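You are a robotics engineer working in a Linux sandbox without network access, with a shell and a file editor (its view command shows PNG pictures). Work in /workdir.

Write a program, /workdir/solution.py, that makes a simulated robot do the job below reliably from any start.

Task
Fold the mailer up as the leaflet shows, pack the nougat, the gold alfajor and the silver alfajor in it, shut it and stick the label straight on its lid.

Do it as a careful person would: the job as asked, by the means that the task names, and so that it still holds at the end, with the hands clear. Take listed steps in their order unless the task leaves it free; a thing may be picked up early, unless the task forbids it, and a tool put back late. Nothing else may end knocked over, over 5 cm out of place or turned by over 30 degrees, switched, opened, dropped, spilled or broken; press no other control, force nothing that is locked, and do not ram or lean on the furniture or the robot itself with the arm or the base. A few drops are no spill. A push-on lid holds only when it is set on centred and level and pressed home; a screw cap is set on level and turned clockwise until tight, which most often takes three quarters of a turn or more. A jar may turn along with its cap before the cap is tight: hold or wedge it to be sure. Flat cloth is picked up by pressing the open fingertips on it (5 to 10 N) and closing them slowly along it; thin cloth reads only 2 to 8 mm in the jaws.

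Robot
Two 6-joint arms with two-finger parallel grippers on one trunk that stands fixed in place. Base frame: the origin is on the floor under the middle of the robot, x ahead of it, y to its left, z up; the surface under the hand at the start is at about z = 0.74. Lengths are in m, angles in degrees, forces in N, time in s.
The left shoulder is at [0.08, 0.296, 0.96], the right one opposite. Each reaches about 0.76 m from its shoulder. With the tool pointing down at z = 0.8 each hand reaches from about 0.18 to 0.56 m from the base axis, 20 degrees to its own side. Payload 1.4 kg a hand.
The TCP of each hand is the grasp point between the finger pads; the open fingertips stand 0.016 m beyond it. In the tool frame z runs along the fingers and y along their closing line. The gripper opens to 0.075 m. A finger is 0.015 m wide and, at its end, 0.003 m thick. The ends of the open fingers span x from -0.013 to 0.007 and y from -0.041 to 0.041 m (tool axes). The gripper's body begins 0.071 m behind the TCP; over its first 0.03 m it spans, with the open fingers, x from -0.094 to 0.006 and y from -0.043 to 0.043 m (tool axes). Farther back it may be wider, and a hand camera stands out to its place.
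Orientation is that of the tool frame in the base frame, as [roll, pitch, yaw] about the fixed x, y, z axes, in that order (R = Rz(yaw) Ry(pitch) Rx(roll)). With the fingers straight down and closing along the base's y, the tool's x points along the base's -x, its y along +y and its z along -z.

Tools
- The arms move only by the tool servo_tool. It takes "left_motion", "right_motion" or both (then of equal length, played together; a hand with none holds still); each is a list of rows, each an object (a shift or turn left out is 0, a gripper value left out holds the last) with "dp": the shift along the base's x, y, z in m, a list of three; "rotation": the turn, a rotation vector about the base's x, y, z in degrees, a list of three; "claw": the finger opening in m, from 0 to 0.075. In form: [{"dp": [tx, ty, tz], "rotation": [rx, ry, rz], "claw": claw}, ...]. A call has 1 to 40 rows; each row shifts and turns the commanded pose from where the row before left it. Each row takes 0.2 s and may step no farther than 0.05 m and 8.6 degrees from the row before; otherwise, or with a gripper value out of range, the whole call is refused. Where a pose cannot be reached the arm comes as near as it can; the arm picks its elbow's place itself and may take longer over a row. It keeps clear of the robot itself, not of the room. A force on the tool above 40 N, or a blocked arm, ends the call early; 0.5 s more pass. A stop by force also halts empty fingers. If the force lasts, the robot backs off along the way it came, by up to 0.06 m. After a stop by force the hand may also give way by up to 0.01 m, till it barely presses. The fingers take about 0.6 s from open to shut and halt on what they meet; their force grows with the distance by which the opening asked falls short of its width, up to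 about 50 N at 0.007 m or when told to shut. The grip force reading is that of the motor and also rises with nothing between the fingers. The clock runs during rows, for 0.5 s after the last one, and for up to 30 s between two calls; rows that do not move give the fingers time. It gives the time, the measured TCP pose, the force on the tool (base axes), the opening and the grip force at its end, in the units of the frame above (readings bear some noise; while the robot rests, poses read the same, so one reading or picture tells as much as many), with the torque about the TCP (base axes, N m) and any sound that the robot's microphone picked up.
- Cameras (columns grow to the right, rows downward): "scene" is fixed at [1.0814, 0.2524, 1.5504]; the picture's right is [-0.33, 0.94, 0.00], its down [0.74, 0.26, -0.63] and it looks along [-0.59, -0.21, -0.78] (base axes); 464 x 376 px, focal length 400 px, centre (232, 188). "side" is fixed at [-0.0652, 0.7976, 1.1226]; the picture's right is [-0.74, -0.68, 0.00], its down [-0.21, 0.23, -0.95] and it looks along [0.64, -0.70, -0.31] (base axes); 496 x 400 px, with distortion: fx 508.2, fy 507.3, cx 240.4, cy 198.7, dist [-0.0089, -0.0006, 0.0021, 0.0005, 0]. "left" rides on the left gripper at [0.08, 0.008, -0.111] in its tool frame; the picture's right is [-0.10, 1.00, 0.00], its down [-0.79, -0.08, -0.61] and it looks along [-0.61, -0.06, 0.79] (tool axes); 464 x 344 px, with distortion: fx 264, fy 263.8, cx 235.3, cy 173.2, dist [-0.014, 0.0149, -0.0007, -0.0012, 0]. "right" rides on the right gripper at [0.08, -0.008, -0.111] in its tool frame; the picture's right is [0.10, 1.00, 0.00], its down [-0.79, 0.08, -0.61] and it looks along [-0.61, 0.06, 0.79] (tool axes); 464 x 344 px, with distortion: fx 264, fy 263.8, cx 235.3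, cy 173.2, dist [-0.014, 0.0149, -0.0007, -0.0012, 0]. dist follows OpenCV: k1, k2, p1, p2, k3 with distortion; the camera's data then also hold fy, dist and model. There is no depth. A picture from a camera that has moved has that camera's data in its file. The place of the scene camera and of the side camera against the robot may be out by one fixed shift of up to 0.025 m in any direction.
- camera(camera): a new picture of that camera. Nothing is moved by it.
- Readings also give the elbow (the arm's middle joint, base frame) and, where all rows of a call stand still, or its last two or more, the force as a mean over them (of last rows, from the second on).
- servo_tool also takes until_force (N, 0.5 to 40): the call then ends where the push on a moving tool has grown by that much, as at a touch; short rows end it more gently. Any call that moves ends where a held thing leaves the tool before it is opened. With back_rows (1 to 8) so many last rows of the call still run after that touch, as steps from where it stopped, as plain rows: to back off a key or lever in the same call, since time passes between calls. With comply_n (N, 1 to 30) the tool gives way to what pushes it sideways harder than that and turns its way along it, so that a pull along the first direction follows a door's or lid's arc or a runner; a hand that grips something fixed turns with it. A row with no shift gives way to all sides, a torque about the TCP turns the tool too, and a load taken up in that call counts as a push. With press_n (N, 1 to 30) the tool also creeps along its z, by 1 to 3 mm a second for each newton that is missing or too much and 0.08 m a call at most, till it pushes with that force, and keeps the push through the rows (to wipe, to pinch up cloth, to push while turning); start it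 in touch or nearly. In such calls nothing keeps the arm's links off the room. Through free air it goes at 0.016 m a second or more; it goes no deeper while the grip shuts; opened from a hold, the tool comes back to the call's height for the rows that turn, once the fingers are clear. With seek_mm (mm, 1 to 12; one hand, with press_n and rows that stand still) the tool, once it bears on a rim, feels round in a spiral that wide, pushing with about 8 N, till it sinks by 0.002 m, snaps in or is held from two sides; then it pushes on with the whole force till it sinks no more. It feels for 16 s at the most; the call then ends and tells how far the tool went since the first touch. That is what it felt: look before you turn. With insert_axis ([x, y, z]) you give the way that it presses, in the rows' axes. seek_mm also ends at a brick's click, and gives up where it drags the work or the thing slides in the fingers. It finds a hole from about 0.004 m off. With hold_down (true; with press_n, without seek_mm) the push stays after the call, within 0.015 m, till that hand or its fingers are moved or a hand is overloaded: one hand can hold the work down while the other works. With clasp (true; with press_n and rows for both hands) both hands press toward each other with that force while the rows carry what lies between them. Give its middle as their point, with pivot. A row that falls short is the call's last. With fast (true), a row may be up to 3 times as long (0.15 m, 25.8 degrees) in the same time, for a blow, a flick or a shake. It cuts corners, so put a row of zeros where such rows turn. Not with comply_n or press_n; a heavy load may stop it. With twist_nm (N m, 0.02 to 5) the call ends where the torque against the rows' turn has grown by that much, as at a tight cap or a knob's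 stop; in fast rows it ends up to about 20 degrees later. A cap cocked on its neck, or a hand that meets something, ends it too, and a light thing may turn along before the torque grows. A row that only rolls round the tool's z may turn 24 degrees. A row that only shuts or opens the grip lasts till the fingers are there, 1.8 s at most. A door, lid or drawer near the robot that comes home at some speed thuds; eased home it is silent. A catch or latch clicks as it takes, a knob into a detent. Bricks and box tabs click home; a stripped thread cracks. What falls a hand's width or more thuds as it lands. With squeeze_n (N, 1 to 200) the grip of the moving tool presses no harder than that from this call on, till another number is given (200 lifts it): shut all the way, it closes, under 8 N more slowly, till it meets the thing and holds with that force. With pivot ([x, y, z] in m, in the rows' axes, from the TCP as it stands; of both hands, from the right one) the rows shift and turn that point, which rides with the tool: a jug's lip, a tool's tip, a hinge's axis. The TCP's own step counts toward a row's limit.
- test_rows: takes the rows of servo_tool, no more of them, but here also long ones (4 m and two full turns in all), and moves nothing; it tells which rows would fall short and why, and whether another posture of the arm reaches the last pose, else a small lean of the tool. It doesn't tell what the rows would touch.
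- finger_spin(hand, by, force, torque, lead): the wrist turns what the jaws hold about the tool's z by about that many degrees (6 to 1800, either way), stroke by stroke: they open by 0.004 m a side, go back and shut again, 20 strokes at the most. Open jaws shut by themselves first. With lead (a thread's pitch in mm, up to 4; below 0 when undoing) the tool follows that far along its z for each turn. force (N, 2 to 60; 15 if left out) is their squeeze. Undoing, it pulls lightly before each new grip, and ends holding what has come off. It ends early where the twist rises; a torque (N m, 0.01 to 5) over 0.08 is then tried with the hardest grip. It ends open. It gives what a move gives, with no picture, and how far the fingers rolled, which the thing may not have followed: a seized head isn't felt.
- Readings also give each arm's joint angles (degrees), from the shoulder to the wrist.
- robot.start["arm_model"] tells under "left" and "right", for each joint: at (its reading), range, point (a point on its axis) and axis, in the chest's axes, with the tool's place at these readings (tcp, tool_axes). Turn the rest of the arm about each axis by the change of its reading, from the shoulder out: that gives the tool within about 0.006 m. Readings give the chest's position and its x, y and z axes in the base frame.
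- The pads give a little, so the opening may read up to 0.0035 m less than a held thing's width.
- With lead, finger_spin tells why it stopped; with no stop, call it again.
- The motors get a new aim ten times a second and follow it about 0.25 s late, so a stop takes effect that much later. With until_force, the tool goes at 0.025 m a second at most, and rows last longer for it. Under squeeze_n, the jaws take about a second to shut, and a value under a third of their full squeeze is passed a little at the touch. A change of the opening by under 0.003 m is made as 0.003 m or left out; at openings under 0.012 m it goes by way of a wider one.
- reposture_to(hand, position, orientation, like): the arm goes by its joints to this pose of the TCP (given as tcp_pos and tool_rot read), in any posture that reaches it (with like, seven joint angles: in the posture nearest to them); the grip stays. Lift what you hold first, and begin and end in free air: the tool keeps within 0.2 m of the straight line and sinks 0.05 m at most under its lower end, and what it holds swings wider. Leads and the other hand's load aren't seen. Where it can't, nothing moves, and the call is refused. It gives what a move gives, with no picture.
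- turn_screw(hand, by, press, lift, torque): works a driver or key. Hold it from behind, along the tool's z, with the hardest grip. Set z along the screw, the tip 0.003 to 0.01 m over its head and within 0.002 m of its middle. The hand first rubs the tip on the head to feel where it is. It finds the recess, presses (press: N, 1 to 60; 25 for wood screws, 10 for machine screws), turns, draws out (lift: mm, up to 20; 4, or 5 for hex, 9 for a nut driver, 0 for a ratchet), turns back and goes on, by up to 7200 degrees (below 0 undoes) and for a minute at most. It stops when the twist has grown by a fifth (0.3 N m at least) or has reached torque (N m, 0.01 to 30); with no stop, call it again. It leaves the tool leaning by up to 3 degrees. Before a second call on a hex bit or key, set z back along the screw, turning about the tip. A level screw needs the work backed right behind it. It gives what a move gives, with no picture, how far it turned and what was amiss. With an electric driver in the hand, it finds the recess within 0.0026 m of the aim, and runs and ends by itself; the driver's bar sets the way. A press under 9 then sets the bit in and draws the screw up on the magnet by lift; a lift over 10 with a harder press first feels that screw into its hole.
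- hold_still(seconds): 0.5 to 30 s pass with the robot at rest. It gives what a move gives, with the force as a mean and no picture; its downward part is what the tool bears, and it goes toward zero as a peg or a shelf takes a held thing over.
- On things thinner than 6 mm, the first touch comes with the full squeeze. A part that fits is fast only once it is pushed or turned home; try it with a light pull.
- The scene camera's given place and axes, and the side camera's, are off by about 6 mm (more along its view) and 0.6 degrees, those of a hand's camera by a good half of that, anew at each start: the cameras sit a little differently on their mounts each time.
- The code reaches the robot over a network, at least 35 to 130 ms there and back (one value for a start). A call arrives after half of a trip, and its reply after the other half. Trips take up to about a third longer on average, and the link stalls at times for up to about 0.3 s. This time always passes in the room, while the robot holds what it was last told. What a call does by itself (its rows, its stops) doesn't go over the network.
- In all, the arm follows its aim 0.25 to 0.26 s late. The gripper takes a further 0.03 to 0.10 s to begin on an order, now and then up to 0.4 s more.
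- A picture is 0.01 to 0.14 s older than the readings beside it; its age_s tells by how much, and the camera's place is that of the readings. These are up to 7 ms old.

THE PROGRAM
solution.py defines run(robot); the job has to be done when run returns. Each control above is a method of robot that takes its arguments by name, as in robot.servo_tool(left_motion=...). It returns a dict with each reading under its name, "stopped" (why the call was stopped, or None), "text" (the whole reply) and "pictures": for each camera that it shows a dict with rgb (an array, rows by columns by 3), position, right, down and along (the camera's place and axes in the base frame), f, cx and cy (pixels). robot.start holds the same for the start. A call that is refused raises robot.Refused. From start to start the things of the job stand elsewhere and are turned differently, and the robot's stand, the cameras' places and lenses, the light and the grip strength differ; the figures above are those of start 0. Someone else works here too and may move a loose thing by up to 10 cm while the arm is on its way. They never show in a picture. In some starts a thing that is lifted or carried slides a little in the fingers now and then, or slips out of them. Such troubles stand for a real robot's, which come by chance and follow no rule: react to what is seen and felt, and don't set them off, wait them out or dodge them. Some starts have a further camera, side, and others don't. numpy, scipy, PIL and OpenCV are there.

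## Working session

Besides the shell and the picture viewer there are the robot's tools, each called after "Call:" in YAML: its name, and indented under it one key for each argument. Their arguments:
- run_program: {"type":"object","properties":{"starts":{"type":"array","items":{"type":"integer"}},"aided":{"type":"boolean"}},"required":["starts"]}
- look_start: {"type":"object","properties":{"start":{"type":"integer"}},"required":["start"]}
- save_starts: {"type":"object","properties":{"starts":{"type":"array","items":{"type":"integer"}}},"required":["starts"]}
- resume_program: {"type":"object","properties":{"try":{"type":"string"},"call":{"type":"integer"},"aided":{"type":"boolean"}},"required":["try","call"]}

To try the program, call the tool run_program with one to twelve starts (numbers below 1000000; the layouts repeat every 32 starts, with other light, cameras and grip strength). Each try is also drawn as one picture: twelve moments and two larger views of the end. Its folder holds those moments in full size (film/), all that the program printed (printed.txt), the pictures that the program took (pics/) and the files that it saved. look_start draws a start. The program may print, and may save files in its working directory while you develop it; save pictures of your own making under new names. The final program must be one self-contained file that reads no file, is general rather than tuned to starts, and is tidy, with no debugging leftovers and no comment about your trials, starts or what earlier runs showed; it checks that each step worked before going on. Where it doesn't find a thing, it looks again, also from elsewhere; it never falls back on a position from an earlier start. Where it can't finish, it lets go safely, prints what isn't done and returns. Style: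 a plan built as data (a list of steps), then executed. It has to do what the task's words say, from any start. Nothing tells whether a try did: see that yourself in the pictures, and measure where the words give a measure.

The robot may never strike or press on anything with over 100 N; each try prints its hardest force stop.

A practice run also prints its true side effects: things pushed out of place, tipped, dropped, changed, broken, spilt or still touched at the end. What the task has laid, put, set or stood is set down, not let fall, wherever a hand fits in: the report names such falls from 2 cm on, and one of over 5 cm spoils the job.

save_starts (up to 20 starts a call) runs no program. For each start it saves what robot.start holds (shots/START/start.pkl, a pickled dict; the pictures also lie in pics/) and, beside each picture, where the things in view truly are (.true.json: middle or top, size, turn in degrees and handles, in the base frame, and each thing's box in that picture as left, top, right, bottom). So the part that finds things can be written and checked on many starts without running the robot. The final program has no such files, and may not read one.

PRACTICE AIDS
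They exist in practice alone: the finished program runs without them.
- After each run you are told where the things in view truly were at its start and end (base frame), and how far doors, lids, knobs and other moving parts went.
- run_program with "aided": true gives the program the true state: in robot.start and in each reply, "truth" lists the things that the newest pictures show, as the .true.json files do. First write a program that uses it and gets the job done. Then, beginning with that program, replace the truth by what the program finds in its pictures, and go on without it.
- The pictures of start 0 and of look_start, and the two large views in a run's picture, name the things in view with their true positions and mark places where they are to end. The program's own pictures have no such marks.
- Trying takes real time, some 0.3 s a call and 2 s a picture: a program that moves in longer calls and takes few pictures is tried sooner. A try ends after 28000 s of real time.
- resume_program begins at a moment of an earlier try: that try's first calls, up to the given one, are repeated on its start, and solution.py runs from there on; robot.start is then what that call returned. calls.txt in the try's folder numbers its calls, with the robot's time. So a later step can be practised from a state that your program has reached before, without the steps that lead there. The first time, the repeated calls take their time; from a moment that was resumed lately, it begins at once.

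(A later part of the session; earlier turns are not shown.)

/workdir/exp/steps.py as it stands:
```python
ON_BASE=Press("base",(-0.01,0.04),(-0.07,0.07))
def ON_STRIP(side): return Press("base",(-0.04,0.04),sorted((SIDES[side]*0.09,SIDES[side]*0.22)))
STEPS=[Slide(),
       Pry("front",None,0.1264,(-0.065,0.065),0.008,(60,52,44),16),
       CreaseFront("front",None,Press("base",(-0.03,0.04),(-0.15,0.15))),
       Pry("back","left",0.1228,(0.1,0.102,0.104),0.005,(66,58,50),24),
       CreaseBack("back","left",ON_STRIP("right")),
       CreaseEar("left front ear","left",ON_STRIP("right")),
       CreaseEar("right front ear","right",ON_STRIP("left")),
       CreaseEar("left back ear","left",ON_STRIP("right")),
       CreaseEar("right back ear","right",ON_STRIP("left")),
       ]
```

```bash
cd /workdir; cat src/c_vision.py src/e_calib.py
```

```text
# ---------------------------------------------------------------- pictures

def box_corners(xs, ys, zs):
    return [(x, y, z) for x in xs for y in ys for z in zs]


# A finger's cross sections in the tool frame: z, least x, greatest x, thickness.
FINGER_SECTIONS = [(0.016, -0.007, 0.007, 0.003), (-0.011, -0.028, 0.007, 0.007), (-0.045, -0.056, 0.008, 0.020),
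                   (-0.064, -0.098, 0.008, 0.024), (-0.080, -0.098, 0.008, 0.024)]


def gripper_pieces(opening):
    """Convex pieces of a gripper in its tool frame; the last two are the camera and its boom."""
    pieces = []
    for s in (1, -1):
        rings = [box_corners((back, front), (s * opening / 2, s * (opening / 2 + thick)), (z,))
                 for z, back, front, thick in FINGER_SECTIONS]
        pieces += [a + b for a, b in zip(rings, rings[1:])]
    pieces.append(box_corners((-0.096, 0.007), (-0.043, 0.043), (-0.071, -0.098)))
    pieces.append(box_corners((-0.096, -0.014), (-0.030, 0.030), (-0.098, -0.200)))
    pieces.append(box_corners((-0.014, 0.085), (-0.013, 0.013), (-0.118, -0.138)))
    pieces.append(box_corners((0.078, 0.112), (-0.022, 0.022), (-0.102, -0.136)))
    return [np.array(p) for p in pieces]


def sample(image, xy):
    """Bilinear samples of an image at an array (rows, columns, 2) of pixel places."""
    return cv2.remap(image, xy.astype(np.float32), None, cv2.INTER_LINEAR, borderMode=cv2.BORDER_REPLICATE)


class View:
    """A picture with the camera's pose, how uncertain that pose is, and what the robot hides in it."""

    def __init__(self, picture):
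        self.rgb = picture["rgb"].astype(np.float32)
        self.height, self.width = self.rgb.shape[:2]
        self.focal = vec(picture["f"], picture.get("fy", picture["f"]))
        self.centre = vec(picture["cx"], picture["cy"])
        self.dist = np.array(picture.get("dist", np.zeros(5)), float)
        u, _, vt = np.linalg.svd(np.array([picture["right"], picture["down"], picture["along"]]).T)
        self.given = pose(picture["position"], u @ vt)
        self.expect(self.given, np.diag([0.015] * 3 + [0.012] * 3) ** 2)
        smooth = cv2.GaussianBlur(self.rgb, (0, 0), 0.7)
        self.green = np.log((smooth[..., 1] + 8) / (smooth[..., 0] + 8))
        self.card_green = 0.53
        self.hidden = np.zeros((self.height, self.width), np.uint8)

    def expect(self, camera, covariance):
        self.prior, self.pose, self.covariance = camera, camera.copy(), covariance

    @property
    def teal(self):
        """About 1 on the card, 0 on grey things and below 0 on wood."""
        return 1 + (self.green - np.float32(self.card_green)) / np.float32(0.5)

    def project(self, points):
        """Pixel places and depths."""
        local = (np.atleast_2d(points) - self.pose[:3, 3]) @ self.pose[:3, :3]
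        depth = local[:, 2]
        x, y = np.clip(local[:, :2] / np.maximum(depth, 1e-3)[:, None], -3, 3).T
        k1, k2, p1, p2, k3 = self.dist
        r2 = np.minimum(x * x + y * y, 2.0)
        radial = 1 + r2 * (k1 + r2 * (k2 + r2 * k3))
        bent = np.c_[x * radial + 2 * p1 * x * y + p2 * (r2 + 2 * x * x), y * radial + p1 * (r2 + 2 * y * y) + 2 * p2 * x * y]
        return bent * self.focal + self.centre, depth

    def rays(self, pixels):
        """Directions in the base frame, of depth 1."""
        matrix = np.array([[self.focal[0], 0, self.centre[0]], [0, self.focal[1], self.centre[1]], [0, 0, 1]])
        flat = cv2.undistortPoints(np.asarray(pixels, float).reshape(-1, 1, 2), matrix, self.dist).reshape(-1, 2)
        return np.c_[flat, np.ones(len(flat))] @ self.pose[:3, :3].T

    def on_level(self, pixels, z):
        rays = self.rays(pixels)
        return self.pose[:3, 3] + rays * ((z - self.pose[2, 3]) / rays[:, 2])[:, None]

    def within(self, pixels, border=0):
        return (pixels >= border).all(-1) & (pixels <= vec(self.width, self.height) - 1 - border).all(-1)

    def hide(self, corners, margin):
        """Marks what a convex body covers."""
        pixels, depth = self.project(corners)
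        if depth.max() < 0.02:
            return
        near = depth > 0.01
        hull = cv2.convexHull(np.round(pixels[near]).astype(np.int32))
        cv2.fillConvexPoly(self.hidden, hull, 1)
        cv2.polylines(self.hidden, [hull], True, 1, int(np.clip(2 * margin * self.focal[0] / depth[near].mean(), 1, 80)))

    def steepness(self, points, normals):
        """How fast a pixel moves along its normal when the point moves."""
        local = (points - self.pose[:3, 3]) @ self.pose[:3, :3]
        n = normals * self.focal
        inner = np.c_[n, -(n * local[:, :2]).sum(1) / local[:, 2]] / local[:, 2:]
        return inner @ self.pose[:3, :3].T


def outline_in(view, poses):
    """The part of the mailer's silhouette that the view should show: panel, point, pixel and its outward normal."""
    turned = poses[EDGE_OWNER, :3, :3]
    points = np.einsum("nij,nj->ni", turned, EDGE_POINT) + poses[EDGE_OWNER, :3, 3]
    outward, face = np.einsum("nij,nj->ni", turned, EDGE_NORMAL), turned[:, :, 2]
    eye = view.pose[:3, 3]
    sight = points - eye
    across = np.cross(np.cross(face, outward), sight)
    across *= (np.sign((across * outward).sum(1)) / (np.linalg.norm(across, axis=1) + 1e-12))[:, None]
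    points = points + face * (np.sign((across * face).sum(1)) * CARD / 2)[:, None]
    pixels, depth = view.project(points)
    keep = view.within(pixels, 4) & (depth > 0.03)
    owner, points, pixels, depth, across, outward, face = (
        a[keep] for a in (EDGE_OWNER, points, pixels, depth, across, outward, face))
    pixel_size = (depth / view.focal[0])[:, None]
    along = view.project(points + np.cross(face, outward) * 1e-3)[0] - pixels
    normals = np.c_[-along[:, 1], along[:, 0]]
    length = np.linalg.norm(along, axis=1)
    normals /= (length + 1e-9)[:, None]
    normals *= np.sign(((view.project(points + across * 1e-3)[0] - pixels) * normals).sum(1))[:, None]
    weight = np.minimum(length * pixel_size[:, 0] / 1e-3, 1) * np.minimum(0.004 / pixel_size[:, 0] / 3, 1)
    count = len(points)
    met = cast(poses, eye, np.vstack([points + across * pixel_size * k for k in (0.7, 3.0)]))[0]
    free = (met[:count] < 0) & (met[count:] < 0) & (weight > 0.05)
    return tuple(a[free] for a in (owner, points, pixels, normals, weight))


def find_rims(view, pixels, normals, reach):
    """How far along each normal the card really ends, and where such an end was found."""
    steps = np.arange(-reach - 3, reach + 3.01, 0.5)
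    places = pixels[:, None] + steps[None, :, None] * normals[:, None]
    teal = sample(view.teal, places)
    unseen = (sample(view.hidden, places) > 0) | ~view.within(places)
    n = len(steps) - 12
    part = lambda a, k: a[:, 6 + k:6 + k + n]
    ends = (part(teal, 0) > 0.3) & (part(teal, 1) <= 0.3) & (part(teal, 5) < 0.25)
    ends &= np.maximum(part(teal, -3), part(teal, -6)) > 0.55
    ends &= ~(part(unseen, -4) | part(unseen, 0) | part(unseen, 5))
    distance = np.where(ends, np.abs(steps[6:6 + n]), np.inf)
    rows, best = np.arange(len(pixels)), distance.argmin(1)
    found = np.isfinite(distance[rows, best])
    window = best[:, None] + np.arange(13)
    colours = sample(view.rgb, places[rows[:, None], window])
    inside, outside = colours[:, 1], colours[:, 12]
    change = outside - inside
    share = ((colours - inside[:, None]) * change[:, None]).sum(2) / ((change * change).sum(1)[:, None] + 1)
    last = 11 - np.argmax(share[:, 11::-1] < 0.5, axis=1)
    a, b = share[rows, last], share[rows, last + 1]
    offset = steps[best + last] + 0.5 * np.clip((0.5 - a) / (b - a + 1e-6), 0, 1)
    seen = ~unseen[:, len(steps) // 2 - 4:len(steps) // 2 + 6].any(1)
    return offset, found, seen


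class Fit:
    """Moves a guess of the mailer and the cameras' poses until the outlines agree with the pictures."""

    def __init__(self, views, guess, shift=0.0, turn=0.0, slack=None):
        self.views, self.guess = views, guess
        self.mailer = guess.folded({})
        spread = np.zeros(len(NAMES))
        for name, degrees in (slack or {}).items():
            spread[INDEX[name]] = math.radians(degrees)
        self.spread = np.maximum(np.r_[shift, shift, math.radians(turn), spread[1:]], 1e-6)
        self.size = len(self.spread)
        self.covariance, self.agreement, self.support = None, [], np.zeros(len(NAMES))

    def drift(self):
        """How far the estimate has moved from the guess."""
        moved = gap(self.guess.frame, self.mailer.frame)
        return np.concatenate([moved[[0, 1, 5]], np.radians(self.mailer.angles - self.guess.angles)[1:]]
                              + [gap(v.prior, v.pose) for v in self.views])

    def step(self, reach):
        poses = self.mailer.poses()
        total = self.size + 6 * len(self.views)
        prior = np.zeros((total, total))
        prior[:self.size, :self.size] = np.diag(self.spread ** -2)
        pivots = np.einsum("nij,nj->ni", poses[:, :3, :3], CREASE_POINT) + poses[:, :3, 3]
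        axes = np.einsum("nij,nj->ni", poses[:, :3, :3], CREASE_AXIS)
        blocks, misses, weights = [np.zeros((0, total))], [np.zeros(0)], [np.zeros(0)]
        self.agreement, self.support = [], np.zeros(len(NAMES))
        for k, view in enumerate(self.views):
            own = slice(self.size + 6 * k, self.size + 6 * k + 6)
            prior[own, own] = np.linalg.inv(view.covariance)
            owner, points, pixels, normals, weight = outline_in(view, poses)
            if not len(points):
                self.agreement.append((0, 0))
                continue
            offset, found, seen = find_rims(view, pixels, normals, reach)
            close = found & (np.abs(offset) < 1.5)
            self.agreement.append((int(close.sum()), int((seen | close).sum())))
            np.add.at(self.support, owner[close], 1)
            owner, points, normals = owner[found], points[found], normals[found]
            g = view.steepness(points, normals)
            rows = np.zeros((len(g), total))
            rows[:, :2] = g[:, :2]
            rows[:, 2] = np.cross(points - self.mailer.frame[:3, 3], g)[:, 2]
            lever = np.cross(axes[None], points[:, None] - pivots[None])
            rows[:, 3:self.size] = ((lever * g[:, None]).sum(2) * CARRIED[owner])[:, 1:]
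            rows[:, own] = -np.c_[g, np.cross(points - view.pose[:3, 3], g)]
            blocks.append(rows)
            misses.append(offset[found])
            weights.append(weight[found])
        rows, miss, weight = np.vstack(blocks), np.concatenate(misses), np.concatenate(weights)
        scale, drift, change = max(0.7, reach / 4), self.drift(), np.zeros(total)
        for _ in range(3):
            robust = weight / (1 + ((miss - rows @ change) / scale) ** 2) / (2 * scale) ** 2
            normal = rows.T @ (rows * robust[:, None]) + prior
            change = np.linalg.solve(normal, rows.T @ (robust * miss) - prior @ drift)
        self.covariance = np.linalg.inv(normal)
        self.mailer.frame = nudge(self.mailer.frame, vec(change[0], change[1], 0, 0, 0, change[2]))
        self.mailer.angles[1:] += np.degrees(change[3:self.size])
        for k, view in enumerate(self.views):
            view.pose = nudge(view.pose, change[self.size + 6 * k:self.size + 6 * k + 6])

    def run(self, reach=24):
        for r in (40, 40, 32, 24, 24, 16, 16, 12, 8, 8, 5, 5, 3, 3, 3):
            if r <= reach:
                self.step(r)
        return self

    def doubt(self, name):
        """Standard deviation of a crease's angle, in degrees."""
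        return math.degrees(math.sqrt(self.covariance[2 + INDEX[name], 2 + INDEX[name]]))


def mismatch(views, mailer):
    """The area in m2 in which the views and the mailer's shape disagree on whether there is card."""
    area, poses = 0.0, mailer.poses()
    for view in views:
        drawn = np.zeros((view.height, view.width), np.uint8)
        for panel, outline in zip(poses, OUTLINES):
            pixels, depth = view.project(apply(panel, outline))
            if depth.min() > 0.02:
                cv2.fillPoly(drawn, [np.round(pixels * 4).astype(np.int32)], 1, shift=2)
        teal, seen = view.teal, view.hidden == 0
        wrong = (seen & (drawn > 0) & (teal < 0.15)).sum() + (seen & (drawn == 0) & (teal > 0.6)).sum()
        area += wrong * (np.linalg.norm(view.pose[:3, 3] - mailer.frame[:3, 3]) / view.focal[0]) ** 2
    return area


FINGER_CONTOUR = np.array([(0.008, 0.0236, -0.055), (0.0066, 0.007, -0.0112), (0.0067, 0.0022, 0.0146),
                           (0.0067, -0.0004, 0.0146), (-0.0068, -0.0003, 0.0146), (-0.056, 0.0018, -0.045)])


def mount_from_fingers(views, nominal, opening):
    """The camera's true pose in the tool frame, from where its own fingers show in these views."""
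    points, tangents = [], []
    for s in (1, -1):
        corners = FINGER_CONTOUR * (1, s, 1) + (0, s * opening / 2, 0)
        for a, b, count in zip(corners, corners[1:], (12, 8, 3, 5, 12)):
            points += [a + (b - a) * (k + 0.5) / count for k in range(count)]
            tangents += [unit(b - a)] * count
    points, tangents = np.array(points), np.array(tangents)
    slopes = [[cv2.Sobel(np.log(v.rgb + 8), cv2.CV_32F, *d) for d in ((1, 0), (0, 1))] for v in views]
    lens = copy.copy(views[0])
    spread = vec(0.0022, 0.0022, 0.004, 0.003, 0.003, 0.003)

    def pixels(x, at=points):
        lens.pose = nominal @ pose(x[:3], rot_exp(x[3:]))
        return lens.project(at)[0]

    def contrast(places, normals):
        return sum(np.sqrt(np.linalg.norm(sample(gx, places) * normals[..., :1] + sample(gy, places) * normals[..., 1:], axis=2))
                   for gx, gy in slopes)

    x = np.zeros(6)
    start = pixels(x)
    along = pixels(x, points + tangents * 1e-4) - start
    normals = np.c_[-along[:, 1], along[:, 0]] / np.linalg.norm(along, axis=1)[:, None]
    shifts = np.stack(np.meshgrid(*[np.arange(-20, 21.0)] * 2), -1).reshape(-1, 2)
    goal = np.vstack([start[part] + shifts[contrast(start[part] + shifts[:, None], normals[None, part]).sum(1).argmax()]
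                      for part in (slice(0, 40), slice(40, 80))])
    x = least_squares(lambda x: np.r_[(pixels(x) - goal).ravel() / 4, x / spread], x).x
    for reach in (3, 2, 2):
        steps = np.arange(-reach, reach + 0.01, 0.25)
        now = pixels(x)
        strength = contrast(now[:, None] + steps[None, :, None] * normals[:, None], normals[:, None]) ** 2
        weight = np.maximum(strength - 0.6 * strength.max(1, keepdims=True), 0)
        weight *= np.abs(steps - steps[strength.argmax(1)][:, None]) < 1.6
        goal = now + normals * ((weight * steps).sum(1) / (weight.sum(1) + 1e-9))[:, None]
        x = least_squares(lambda x: np.r_[((pixels(x) - goal) * normals).sum(1) / 0.5, x / spread], x, loss="soft_l1").x
    return nominal @ pose(x[:3], rot_exp(x[3:]))


def card_colour(view):
    """The greenest colour that covers a good part of the view, which is the card's; None if there is none."""
    red, green, blue = view.rgb.transpose(2, 0, 1)
    likely = (green > 60) & (view.green > 0.33) & (blue < 1.3 * green) & (blue > 0.7 * green) & (view.hidden == 0)
    likely = cv2.erode(likely.astype(np.uint8), np.ones((5, 5), np.uint8)) > 0
    return float(np.percentile(view.green[likely], 55)) if likely.sum() > 800 else None


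def find_blank(views, level):
    """A rough frame of the flat blank, by laying its shape over the table as the views show it."""
    cell = 0.005
    xs, ys = np.arange(-0.15, 1.15, cell), np.arange(-0.75, 0.85, cell)
    grid = np.stack(list(np.meshgrid(xs, ys, indexing="ij")) + [np.full((len(xs), len(ys)), level)], -1).reshape(-1, 3)
    votes = np.zeros((len(xs), len(ys)), np.float32)
    for view in views:
        pixels, depth = view.project(grid)
        pixels = pixels.reshape(len(xs), len(ys), 2)
        teal = sample(view.teal, pixels)
        seen = view.within(pixels) & (depth.reshape(teal.shape) > 0.05) & (sample(view.hidden, pixels) == 0)
        votes += seen * ((teal > 0.6) * 1.0 - (teal < -0.1) * 1.0).astype(np.float32)
    half = 62
    offsets = np.stack(np.meshgrid(*[np.arange(-half, half + 1) * cell] * 2, indexing="ij"), -1)
    best = (-np.inf, None)
    for yaw in range(-180, 180, 3):
        shape = (sample((PANEL_MAP >= 0).astype(np.float32), (offsets @ rot(EZ, yaw)[:2, :2] - MAP_ORIGIN) / MAP_STEP))
        shape = 1.5 * shape - 0.5 * cv2.dilate(shape, np.ones((11, 11), np.uint8))
        _, score, _, (j, i) = cv2.minMaxLoc(cv2.matchTemplate(votes, shape, cv2.TM_CCORR))
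        if score > best[0]:
            best = (score, pose((xs[i + half], ys[j + half], level), rot(EZ, yaw)))
    return best[1] if best[0] * cell ** 2 > 0.03 else None


# ---------------------------------------------------------------- getting the bearings

def facing(heading, pitch=0.0, roll=0.0):
    """Tool axes: the camera looks toward heading; pitch swings the fingers that way, roll to its left."""
    return rot(EZ, heading) @ rot(EY, np.negative(pitch)) @ rot(EX, roll) @ DOWN


def bearing(hand, point):
    """The direction in which the hand's arm stretches to reach a point."""
    away = np.asarray(point)[:2] - hand.chain.points[0][:2]
    return math.degrees(math.atan2(away[1], away[0]))


def leaning(hand, point, heading, lean):
    """Tool axes with the fingers swung away from the arm's own shoulder."""
    toward = bearing(hand, point)
    return rot(rot(EZ, toward) @ EY, -lean) @ facing(heading)


def looking_at(point, axes, height):
    """The tool pose at that height over a point from which the hand's camera sees the point well."""
    sight = axes @ unit((-0.42, 0, 0.9))
    eye_to_tool = -axes @ vec(0.08, 0, -0.11)
    return pose(point + sight * (height - eye_to_tool[2]) / sight[2] + eye_to_tool, axes)


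def parked(hand):
    return Stop(pose((0.27, hand.side * 0.36, 0.99), facing(-hand.side * 10, 12)))


def sightings(rig, hand, blank):
    """Pictures of the flat blank from several postures of one arm."""
    views = []
    for turn, lean, ahead, across, height in ((0, 5, 0.03, 0, 0.17), (50, 15, 0.0, 0.03, 0.13), (-50, 15, 0.05, 0.03, 0.13),
                                              (0, 25, 0.03, -0.02, 0.12), (0, -8, 0.0, 0.09, 0.12)):
        point = apply(blank.frame, (ahead, hand.side * across, 0))
        for extra in range(0, 40, 5):
            target = looking_at(point, leaning(hand, point, bearing(hand, point) + turn, lean + extra), height)
            if hand.solve(target, spare=0.05)[1] < 0.001:
                break
        rig.move({hand: Stop(target, 0.075)}, 0.25, free=True)
        views.append(rig.view(hand.name))
    hand.mount = mount_from_fingers(views, hand.nominal_mount, hand.opening)
    return views


def solve_offsets(rig, seen, blank):
    """Joint offsets of both arms, camera mounts and the blank's place, from cameras located against the blank."""
    hands = list(rig.hands.values())
    spread = np.r_[np.tile(np.r_[np.radians([1.5, 1.0, 1.0, 1.5, 1.5, 3.5]), [0.0004] * 3, [0.002] * 3], 2), 0.05, 0.05, 0.0005, 0.2]

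    def placed(x):
        return nudge(blank.frame, vec(x[24], x[25], x[26], 0, 0, x[27]))

    def misses(x):
        out, moved = [], placed(x) @ inv(blank.frame)
        for view, weight in seen:
            k = hands.index(rig.hands[view.name])
            own = x[12 * k:12 * k + 12]
            camera = hands[k].chain.forward(view.motor + own[:6] - BACKLASH * view.lean) @ hands[k].mount
            out.append(weight @ gap(camera @ pose(own[6:9], rot_exp(own[9:])), moved @ view.pose))
        return np.concatenate(out + [x / spread])

    result = least_squares(misses, np.zeros(28), x_scale=spread, loss="soft_l1", f_scale=2)
    x = result.x
    trace("calibration", np.sqrt(np.mean(result.fun ** 2)).round(2), np.degrees(x[:6]).round(1), np.degrees(x[12:18]).round(1), x[24:])  #dev
    return x, placed(x), float(np.sqrt(np.mean(result.fun ** 2)))


def calibrate(rig):
    """Finds the flat blank and uses it as the measure for both arms and all cameras. Returns the blank."""
    level = TABLE + CARD / 2
    views = [rig.view(name, picture) for name, picture in rig.robot.start["pictures"].items()]
    frame = find_blank(views, level)
    blank = Fit(views, Mailer(frame), 0.03, 5).run().mailer
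    seen = []
    for hand, other in ((rig.left, rig.right), (rig.right, rig.left)):
        rig.move({other: parked(other)}, 0.25, free=True)
        for view in sightings(rig, hand, blank):
            fit = Fit([view], blank).run(40)
            trace(hand.name, fit.agreement)  #dev
            agree, expected = fit.agreement[0]
            if agree > 80 and agree > 0.7 * expected:
                floor = np.diag([0.0004] * 3 + [0.0015] * 3) ** 2
                seen.append((view, np.linalg.cholesky(np.linalg.inv(fit.covariance[-6:, -6:] + floor)).T))
    x, frame, misfit = solve_offsets(rig, seen, blank)
    for k, hand in enumerate(rig.hands.values()):
        own = x[12 * k:12 * k + 12]
        hand.offset, hand.mount, hand.calibrated = own[:6], hand.mount @ pose(own[6:9], rot_exp(own[9:])), True
    frame[2, 3] = level
    blank = Mailer(frame)
    rig.move({hand: parked(hand) for hand in rig.hands.values()}, 0.25, free=True)
    for name in rig.fixed:
        view = rig.view(name)
        fit = Fit([view], blank).run()
        trace(name, fit.agreement)  #dev
        rig.fixed_pose[name] = (view.pose, fit.covariance[-6:, -6:] * 0.3 + np.diag([0.0002] * 6) ** 2)
    return blank
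```

```bash
cd /workdir; cat devhead.py dev.py exp/offline.py mont.py; cat runs/026_start14/printed.txt; cat runs/025_start14/printed.txt
```

```text
# ---- development only
import pickle, os, time, json
np.set_printoptions(precision=4, suppress=True, linewidth=200)
T0 = time.time()
def trace(*a):
    print(*a, flush=True)
class Counted:
    """robot proxy which counts the calls"""
    def __init__(self, robot, n=0):
        self.r, self.n, self.start, self.Refused, self.truth, self.sounds = robot, n, robot.start, robot.Refused, {}, []
        self.note(robot.start)
    def note(self, rep):
        for t in rep.get('truth', []) or []: self.truth[t['name']] = t
        self.fresh = {t['name']: t for t in rep.get('truth', []) or []}
    def __getattr__(self, k):
        if k.startswith('__'): raise AttributeError(k)
        def f(**kw):
            rep = getattr(self.r, k)(**kw); self.n += 1; self.note(rep)
            for line in rep['text'].split('\n'):
                if not line.startswith(('time', 'left_', 'right_', 'chest', 'left joints', 'right joints', 'taken', 'truth')) and k != 'camera':
                    trace('   [%d %s] %s' % (self.n, k, line[:220]))
            return rep
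        return f
def save(obj, tag):
    rig = obj if isinstance(obj, Rig) else obj.rig
    r = rig.robot; rig.robot = None
    d = {'obj': obj, 'n': r.n, 'truth': r.truth}
    import copyreg, io
    class P(pickle.Pickler):
        def reducer_override(self, o):
            if type(o).__name__ in DEVCLASSES and not isinstance(o, type):
                return (getattr, (_Ref(type(o).__name__), 'blank'), o.__dict__)
            if isinstance(o, _Ref): return (__import__('operator').itemgetter(0), ([o],))
            return NotImplemented
        def persistent_id(self, o):
            return o.name if isinstance(o, _Ref) else None
    P(open('state_%s.pkl' % tag, 'wb')).dump(d); rig.robot = r
    trace('== saved', tag, 'call', r.n, 'sim %.0f' % rig.reply['time'], 'real %.0f' % (time.time() - T0))
DEVCLASSES = ('Rig', 'Hand', 'Chain', 'Mailer', 'View', 'Job', 'Thing', 'Fit')
class _Ref:
    def __init__(self, name): self.name = name
    @property
    def blank(self): c = globals()[self.name]; return c.__new__(c)
def load_state(path):
    class U(pickle.Unpickler):
        def persistent_load(self, name): return _Ref(name)
    return U(open(path, 'rb')).load()
def load(robot, path):
    d = load_state(path); obj = d['obj']; rig = obj if isinstance(obj, Rig) else obj.rig
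    rig.robot = Counted(robot, d['n']); rig.robot.truth = {**d['truth'], **rig.robot.truth}
    for h in rig.hands.values():
        if not hasattr(h,'load'): h.load=np.r_[h.force,0,0,0]
    return obj
def short(n):
    return ''.join({'left':'L','right':'R','front':'f','back':'b','outer':'o','inner':'i','top':'t','ear':'e','wall':'','lid':'lid','wing':'w','tuck':'','flap':'flap','mailer':''}.get(w,w) for w in n.split())
def angles(rig):
    T=rig.robot.fresh; m=T.get('mailer')
    return ' '.join('%s%.0f'%(short(k),t['now']) for k,t in sorted(T.items()) if 'now' in t and abs(t['now'])>=0.5)+(' M%s %.0f'%(m['centre'],m['yaw']+90) if m else '')
def tip_at(point, axes, at=(0, 0, 0.0146)):
    return pose(np.asarray(point) - axes @ np.asarray(at, float), axes)
TRUE_NAME={'front':'mailer front wall','back':'mailer back wall','lid':'mailer lid','flap':'mailer tuck flap'}
for _s in SIDES: TRUE_NAME.update({f'{_s} front ear':f'mailer {_s} front ear',f'{_s} back ear':f'mailer {_s} back ear',f'{_s} outer':f'mailer {_s} outer wall',f'{_s} top':f'mailer {_s} wall top',f'{_s} inner':f'mailer {_s} inner wall',f'{_s} wing':f'mailer {_s} lid wing'})
def true_pose(m): return pose([*m['centre'][:2],0.7415],rot(EZ,m['yaw']+90))
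def report(job,fit):
    T=job.rig.robot.fresh; M=job.mailer; out=''
    if 'mailer' in T and hasattr(job,'to_mine'):
        g=gap(job.to_mine@true_pose(T['mailer']),M.frame); out='err %.1f %.1f %.1f'%(g[0]*1e3,g[1]*1e3,math.degrees(g[5]))
    for n in NAMES[1:]:
        t=T.get(TRUE_NAME[n],{}).get('now')
        if abs(M[n])>1 or (t and abs(t)>1.5): out+=' %s %.0f/%s'%(short(TRUE_NAME[n]),M[n],'?' if t is None else '%.0f'%t)
    trace('  look',fit.agreement,out)
def show_plan(job,action,plans,cost,worst,p,way):
    trace('PLAN',type(action).__name__,getattr(action,'panel',''),[getattr(w,'name',w) for w in way],'cost %.2f worst %.2f'%(cost,worst),len(plans),' '.join('%s=%.3g'%kv for kv in p.items()),'call',getattr(job.rig.robot,'n',0))
    if worst>0.7:
        judge.verbose=max(0.7,worst-0.15); judge(action.script(job,p,*way),job.solids()); judge.verbose=False
def true_fixtures(job,T):
    job.to_mine=X=job.mailer.frame@inv(true_pose(T['mailer']))
    for n in ('label feeder','label','nougat','gold alfajor','silver alfajor'):
        if n in T: job.fixtures[n]=(X@pose(T[n]['centre'],rot(EZ,T[n]['yaw'])),np.array(T[n]['size'])/2)
def upgrade(rig):
    for h in rig.hands.values():
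        c=Chain(rig.robot.start['arm_model'][h.name],np.array(rig.robot.start['chest position'])) if 'arm_model' in rig.robot.start else None
        if not hasattr(h,'force'): h.force=np.zeros(3)

def culprits(placed,around):
    out=[]
    for h,(c,touch) in placed.items():
        v={n:float(crowding(c,{n:b},touch+('table',)).max()) for n,b in around.items()}; v['table']=float(crowding(c,{},touch).max())
        n=max(v,key=v.get)
        if v[n]>0.6: out.append(h.name[0]+':'+n)
    return out
def show_move(job,phases,paths):
    trace('  %-7s'%phases,' '.join('%s off%s F%s'%(h.name[0],(gap(h.goal,h.tool())[:3]@job.mailer.frame[:3,:3]*1e3).round().astype(int),(h.push()@job.mailer.frame[:3,:3]).round(1)) for h in paths).replace('  ',' '),angles(job.rig))
def start_number():
    return int(os.getcwd().split('start')[-1])
def all_truth(robot):
    T={}
    import glob
    for f in glob.glob('/workdir/shots/%d/pics/*.true.json'%(start_number()%32)):
        for t in json.load(open(f))['things']: T.setdefault(t['name'],t)
    T.update(robot.truth); return T
STEPWISE=True
import pickle,json,glob,os,sys,time
for f in sorted(glob.glob('/workdir/src/*.py')): exec(compile(open(f).read(),f,'exec'))
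exec(open('/workdir/devhead.py').read())
def truth_of(s):
    T={}
    for f in glob.glob(f'/workdir/shots/{s}/pics/*.true.json'):
        for t in json.load(open(f))['things']: T.setdefault(t['name'],t)
    return T
def start_of(s): return pickle.load(open(f'/workdir/shots/{s}/start.pkl','rb'))
def true_frame(m): return pose([*m['centre'][:2],0.7415],rot(EZ,m['yaw']+90))
def overlay(view,mailer,scale=2,flip=False):
    img=cv2.resize(view.rgb.astype('u1'),None,fx=scale,fy=scale,interpolation=cv2.INTER_CUBIC)
    hid=cv2.resize(view.hidden,None,fx=scale,fy=scale); cs,_=cv2.findContours(hid,cv2.RETR_LIST,cv2.CHAIN_APPROX_NONE); cv2.drawContours(img,cs,-1,(90,90,255),1)
    if mailer is not None:
        poses=mailer.poses(); P=np.einsum("nij,nj->ni",poses[EDGE_OWNER,:3,:3],EDGE_POINT)+poses[EDGE_OWNER,:3,3]
        f,r=cast(poses,view.pose[:3,3],P); uv,z=view.project(P); vis=(r>1-0.005/np.maximum(z,.01))&(z>0.02)
        for u in uv[vis]: cv2.circle(img,tuple(np.round((u+.5)*scale-.5).astype(int)),0,(255,255,0),-1)
        o,pts,px,n,w=outline_in(view,poses)
        if len(px):
            off,found,seen=find_rims(view,px,n,3)
            for u,f in zip(px,found&(abs(off)<1.5)): cv2.circle(img,tuple(np.round((u+.5)*scale-.5).astype(int)),1,(0,255,0) if f else (255,0,0),-1)
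    return np.ascontiguousarray(img[::-1,::-1]) if flip else img
def tile(imgs,path,cols=2,labels=None):
    h=max(i.shape[0] for i in imgs); w=max(i.shape[1] for i in imgs); W=np.zeros((h*((len(imgs)+cols-1)//cols),w*cols,3),'u1')
    for k,i in enumerate(imgs):
        W[h*(k//cols):h*(k//cols)+i.shape[0],w*(k%cols):w*(k%cols)+i.shape[1]]=i
        if labels: cv2.putText(W,str(labels[k]),(w*(k%cols)+3,h*(k//cols)+14),0,0.5,(255,255,0))
    cv2.imwrite(path,W[...,::-1])
exec(open('/workdir/dev.py').read()); exec(open('/workdir/exp/steps.py').read())
def fake_job(s,x=0.39):
    st=start_of(s); T=truth_of(s)
    class R: start=st; Refused=Exception
    rig=Rig(R()); job=Job(rig); job.mailer=Mailer(true_pose(T['mailer'])); true_fixtures(job,T)
    if x: job.mailer.frame[0,3]=x
    return job
if __name__=='__main__':
  first,last=map(int,sys.argv[1].split(':'))
  for s in map(int,sys.argv[2:]):
    job=fake_job(s); print('start',s,job.mailer.frame[:2,3],round(yaw_of(job.mailer.frame)))
    for k,a in enumerate(STEPS[:last]):
        if k==0: continue
        if k<first:
            job.mailer=job.mailer.folded(getattr(a,'result',None) or {a.panel:set_after(a.peak[1]) if isinstance(a,Pry) else 82}); continue
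        t=time.time(); worst,p,way=job.plan(a); sc=a.script(job,p,*way)
        job.mailer=sc[-1].mailer
import sys
from PIL import Image, ImageDraw
# mont.py out cols scale files...
out,cols,s=sys.argv[1],int(sys.argv[2]),float(sys.argv[3]); fs=sys.argv[4:]
ims=[Image.open(f).convert('RGB') for f in fs]
ims=[i.rotate(180) if f.endswith(('_left.png','_right.png')) else i for i,f in zip(ims,fs)]
w=int(max(i.width for i in ims)*s); h=int(max(i.height for i in ims)*s)
W=Image.new('RGB',(w*cols,h*((len(ims)+cols-1)//cols)))
for k,i in enumerate(ims):
    j=i.resize((int(i.width*s),int(i.height*s)),Image.BICUBIC); ImageDraw.Draw(j).text((3,3),fs[k].split('/')[-1],fill=(255,255,0))
    W.paste(j,(w*(k%cols),h*(k//cols)))
W.save(out)
PLAN Pry front ['left', 1, 52] cost 0.30 worst 0.14 5 along=-0.065 pitch=41.1 call 47
  look [(339, 353), (93, 114), (36, 134)] err -1.3 -1.1 0.0
  near    l off[-1 0 1] F[ 0.2 -0.4 -0.6]  M[0.392, 0.101, 0.741] 3
  press   l off[-4 4 0] F[ -1.6  0.1 -11.7]  M[0.392, 0.101, 0.741] 3
  opening 0.0
  look [(336, 351), (101, 114), (38, 135)] err -0.8 -0.9 -0.5 f 1/0
UNFINISHED 1 not done
above    in [-54.6  39.7   7.5] out [-129.4   39.2    3.6] open 74.9 0.1 [0.1 0.1 0.1]  M[0.456, 0.097, 0.741] 5
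down     in [-58.2  39.6   1.4] out [-132.8   39.3   -1.5] open 74.6 0.1 [ -1.1  -0.3 -12.9]  M[0.456, 0.097, 0.741] 5
grip     in [-64.3  39.5   0.3] out [-132.    39.3   -1.7] open 67.7 6.4 [ -0.9  -0.2 -12.9]  M[0.454, 0.097, 0.742] 5
grip     in [-64.3  39.5   0.3] out [-132.    39.3   -1.7] open 67.7 5.7 [ -0.9  -0.2 -12.9]  M[0.454, 0.097, 0.742] 5
roll 4   in [-62.4  40.3   1. ] out [-130.1   40.1    4.2] open 67.7 5.5 [ -0.5  -0.5 -12.8] f5 M[0.454, 0.097, 0.742] 5
roll 8   in [-61.8  40.6   1.3] out [-129.1   40.4    8.9] open 67.7 6.0 [ -0.7  -0.3 -12.5] f9 M[0.454, 0.097, 0.742] 5
roll 12  in [-61.6  40.6   1.7] out [-128.2   40.4   13.8] open 67.7 5.6 [ -0.7  -0.4 -12.4] f12 M[0.454, 0.097, 0.742] 5
roll 16  in [-61.1  40.3   2. ] out [-126.8   40.2   18.7] open 67.7 5.3 [ -0.6  -0.4 -12. ] f16 M[0.454, 0.097, 0.741] 5
roll 20  in [-60.7  40.2   2. ] out [-125.2   40.2   22.6] open 67.7 5.3 [ -0.9  -0.3 -12. ] f20 M[0.454, 0.097, 0.741] 5
roll 25  in [-60.2  40.    2.5] out [-122.6   39.9   28.7] open 67.7 5.2 [ -0.5  -0.4 -11.6] f25 M[0.454, 0.097, 0.741] 5
roll 30  in [-59.4  40.1   2.7] out [-119.2   40.    34.4] open 67.7 5.2 [ -0.1  -0.6 -11.1] f30 M[0.454, 0.097, 0.741] 5
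roll 36  in [-58.6  39.9   3.2] out [-114.8   39.8   40.9] open 67.7 5.2 [  0.1  -0.4 -11.3] f36 M[0.454, 0.097, 0.741] 5
roll 42  in [-56.4  38.5   3.4] out [-108.3   38.    45.3] open 66.7 6.0 [ -0.7   0.1 -12.3] f40 M[0.457, 0.097, 0.741] 6
miss left 0.0239 [ 21.  67.  60.  87.  63. -66.]
roll 50  in [-55.   37.2   3.1] out [-106.1   36.2   46. ] open 66.7 5.8 [ -1.6   0.3 -13.8] f42 M[0.459, 0.097, 0.741] 7
dwell    in [-55.1  37.2   3. ] out [-106.1   36.2   45.9] open 66.7 5.4 [ -1.8   0.4 -14. ] f42 M[0.458, 0.097, 0.741] 7
open     in [-52.4  37.1   1.1] out [-108.9   36.    48.7] open 73.9 0.1 [ -1.8   0.5 -14.1] f20 M[0.458, 0.097, 0.742] 7
miss left 0.0227 [ 19.  61.  60.  87.  64. -66.]
away     in [-38.8  55.9  28.5] out [-98.4  54.5  73.8] open 74.9 0.0 [-0.3  0.   0. ] f20 M[0.459, 0.099, 0.742] 6
```

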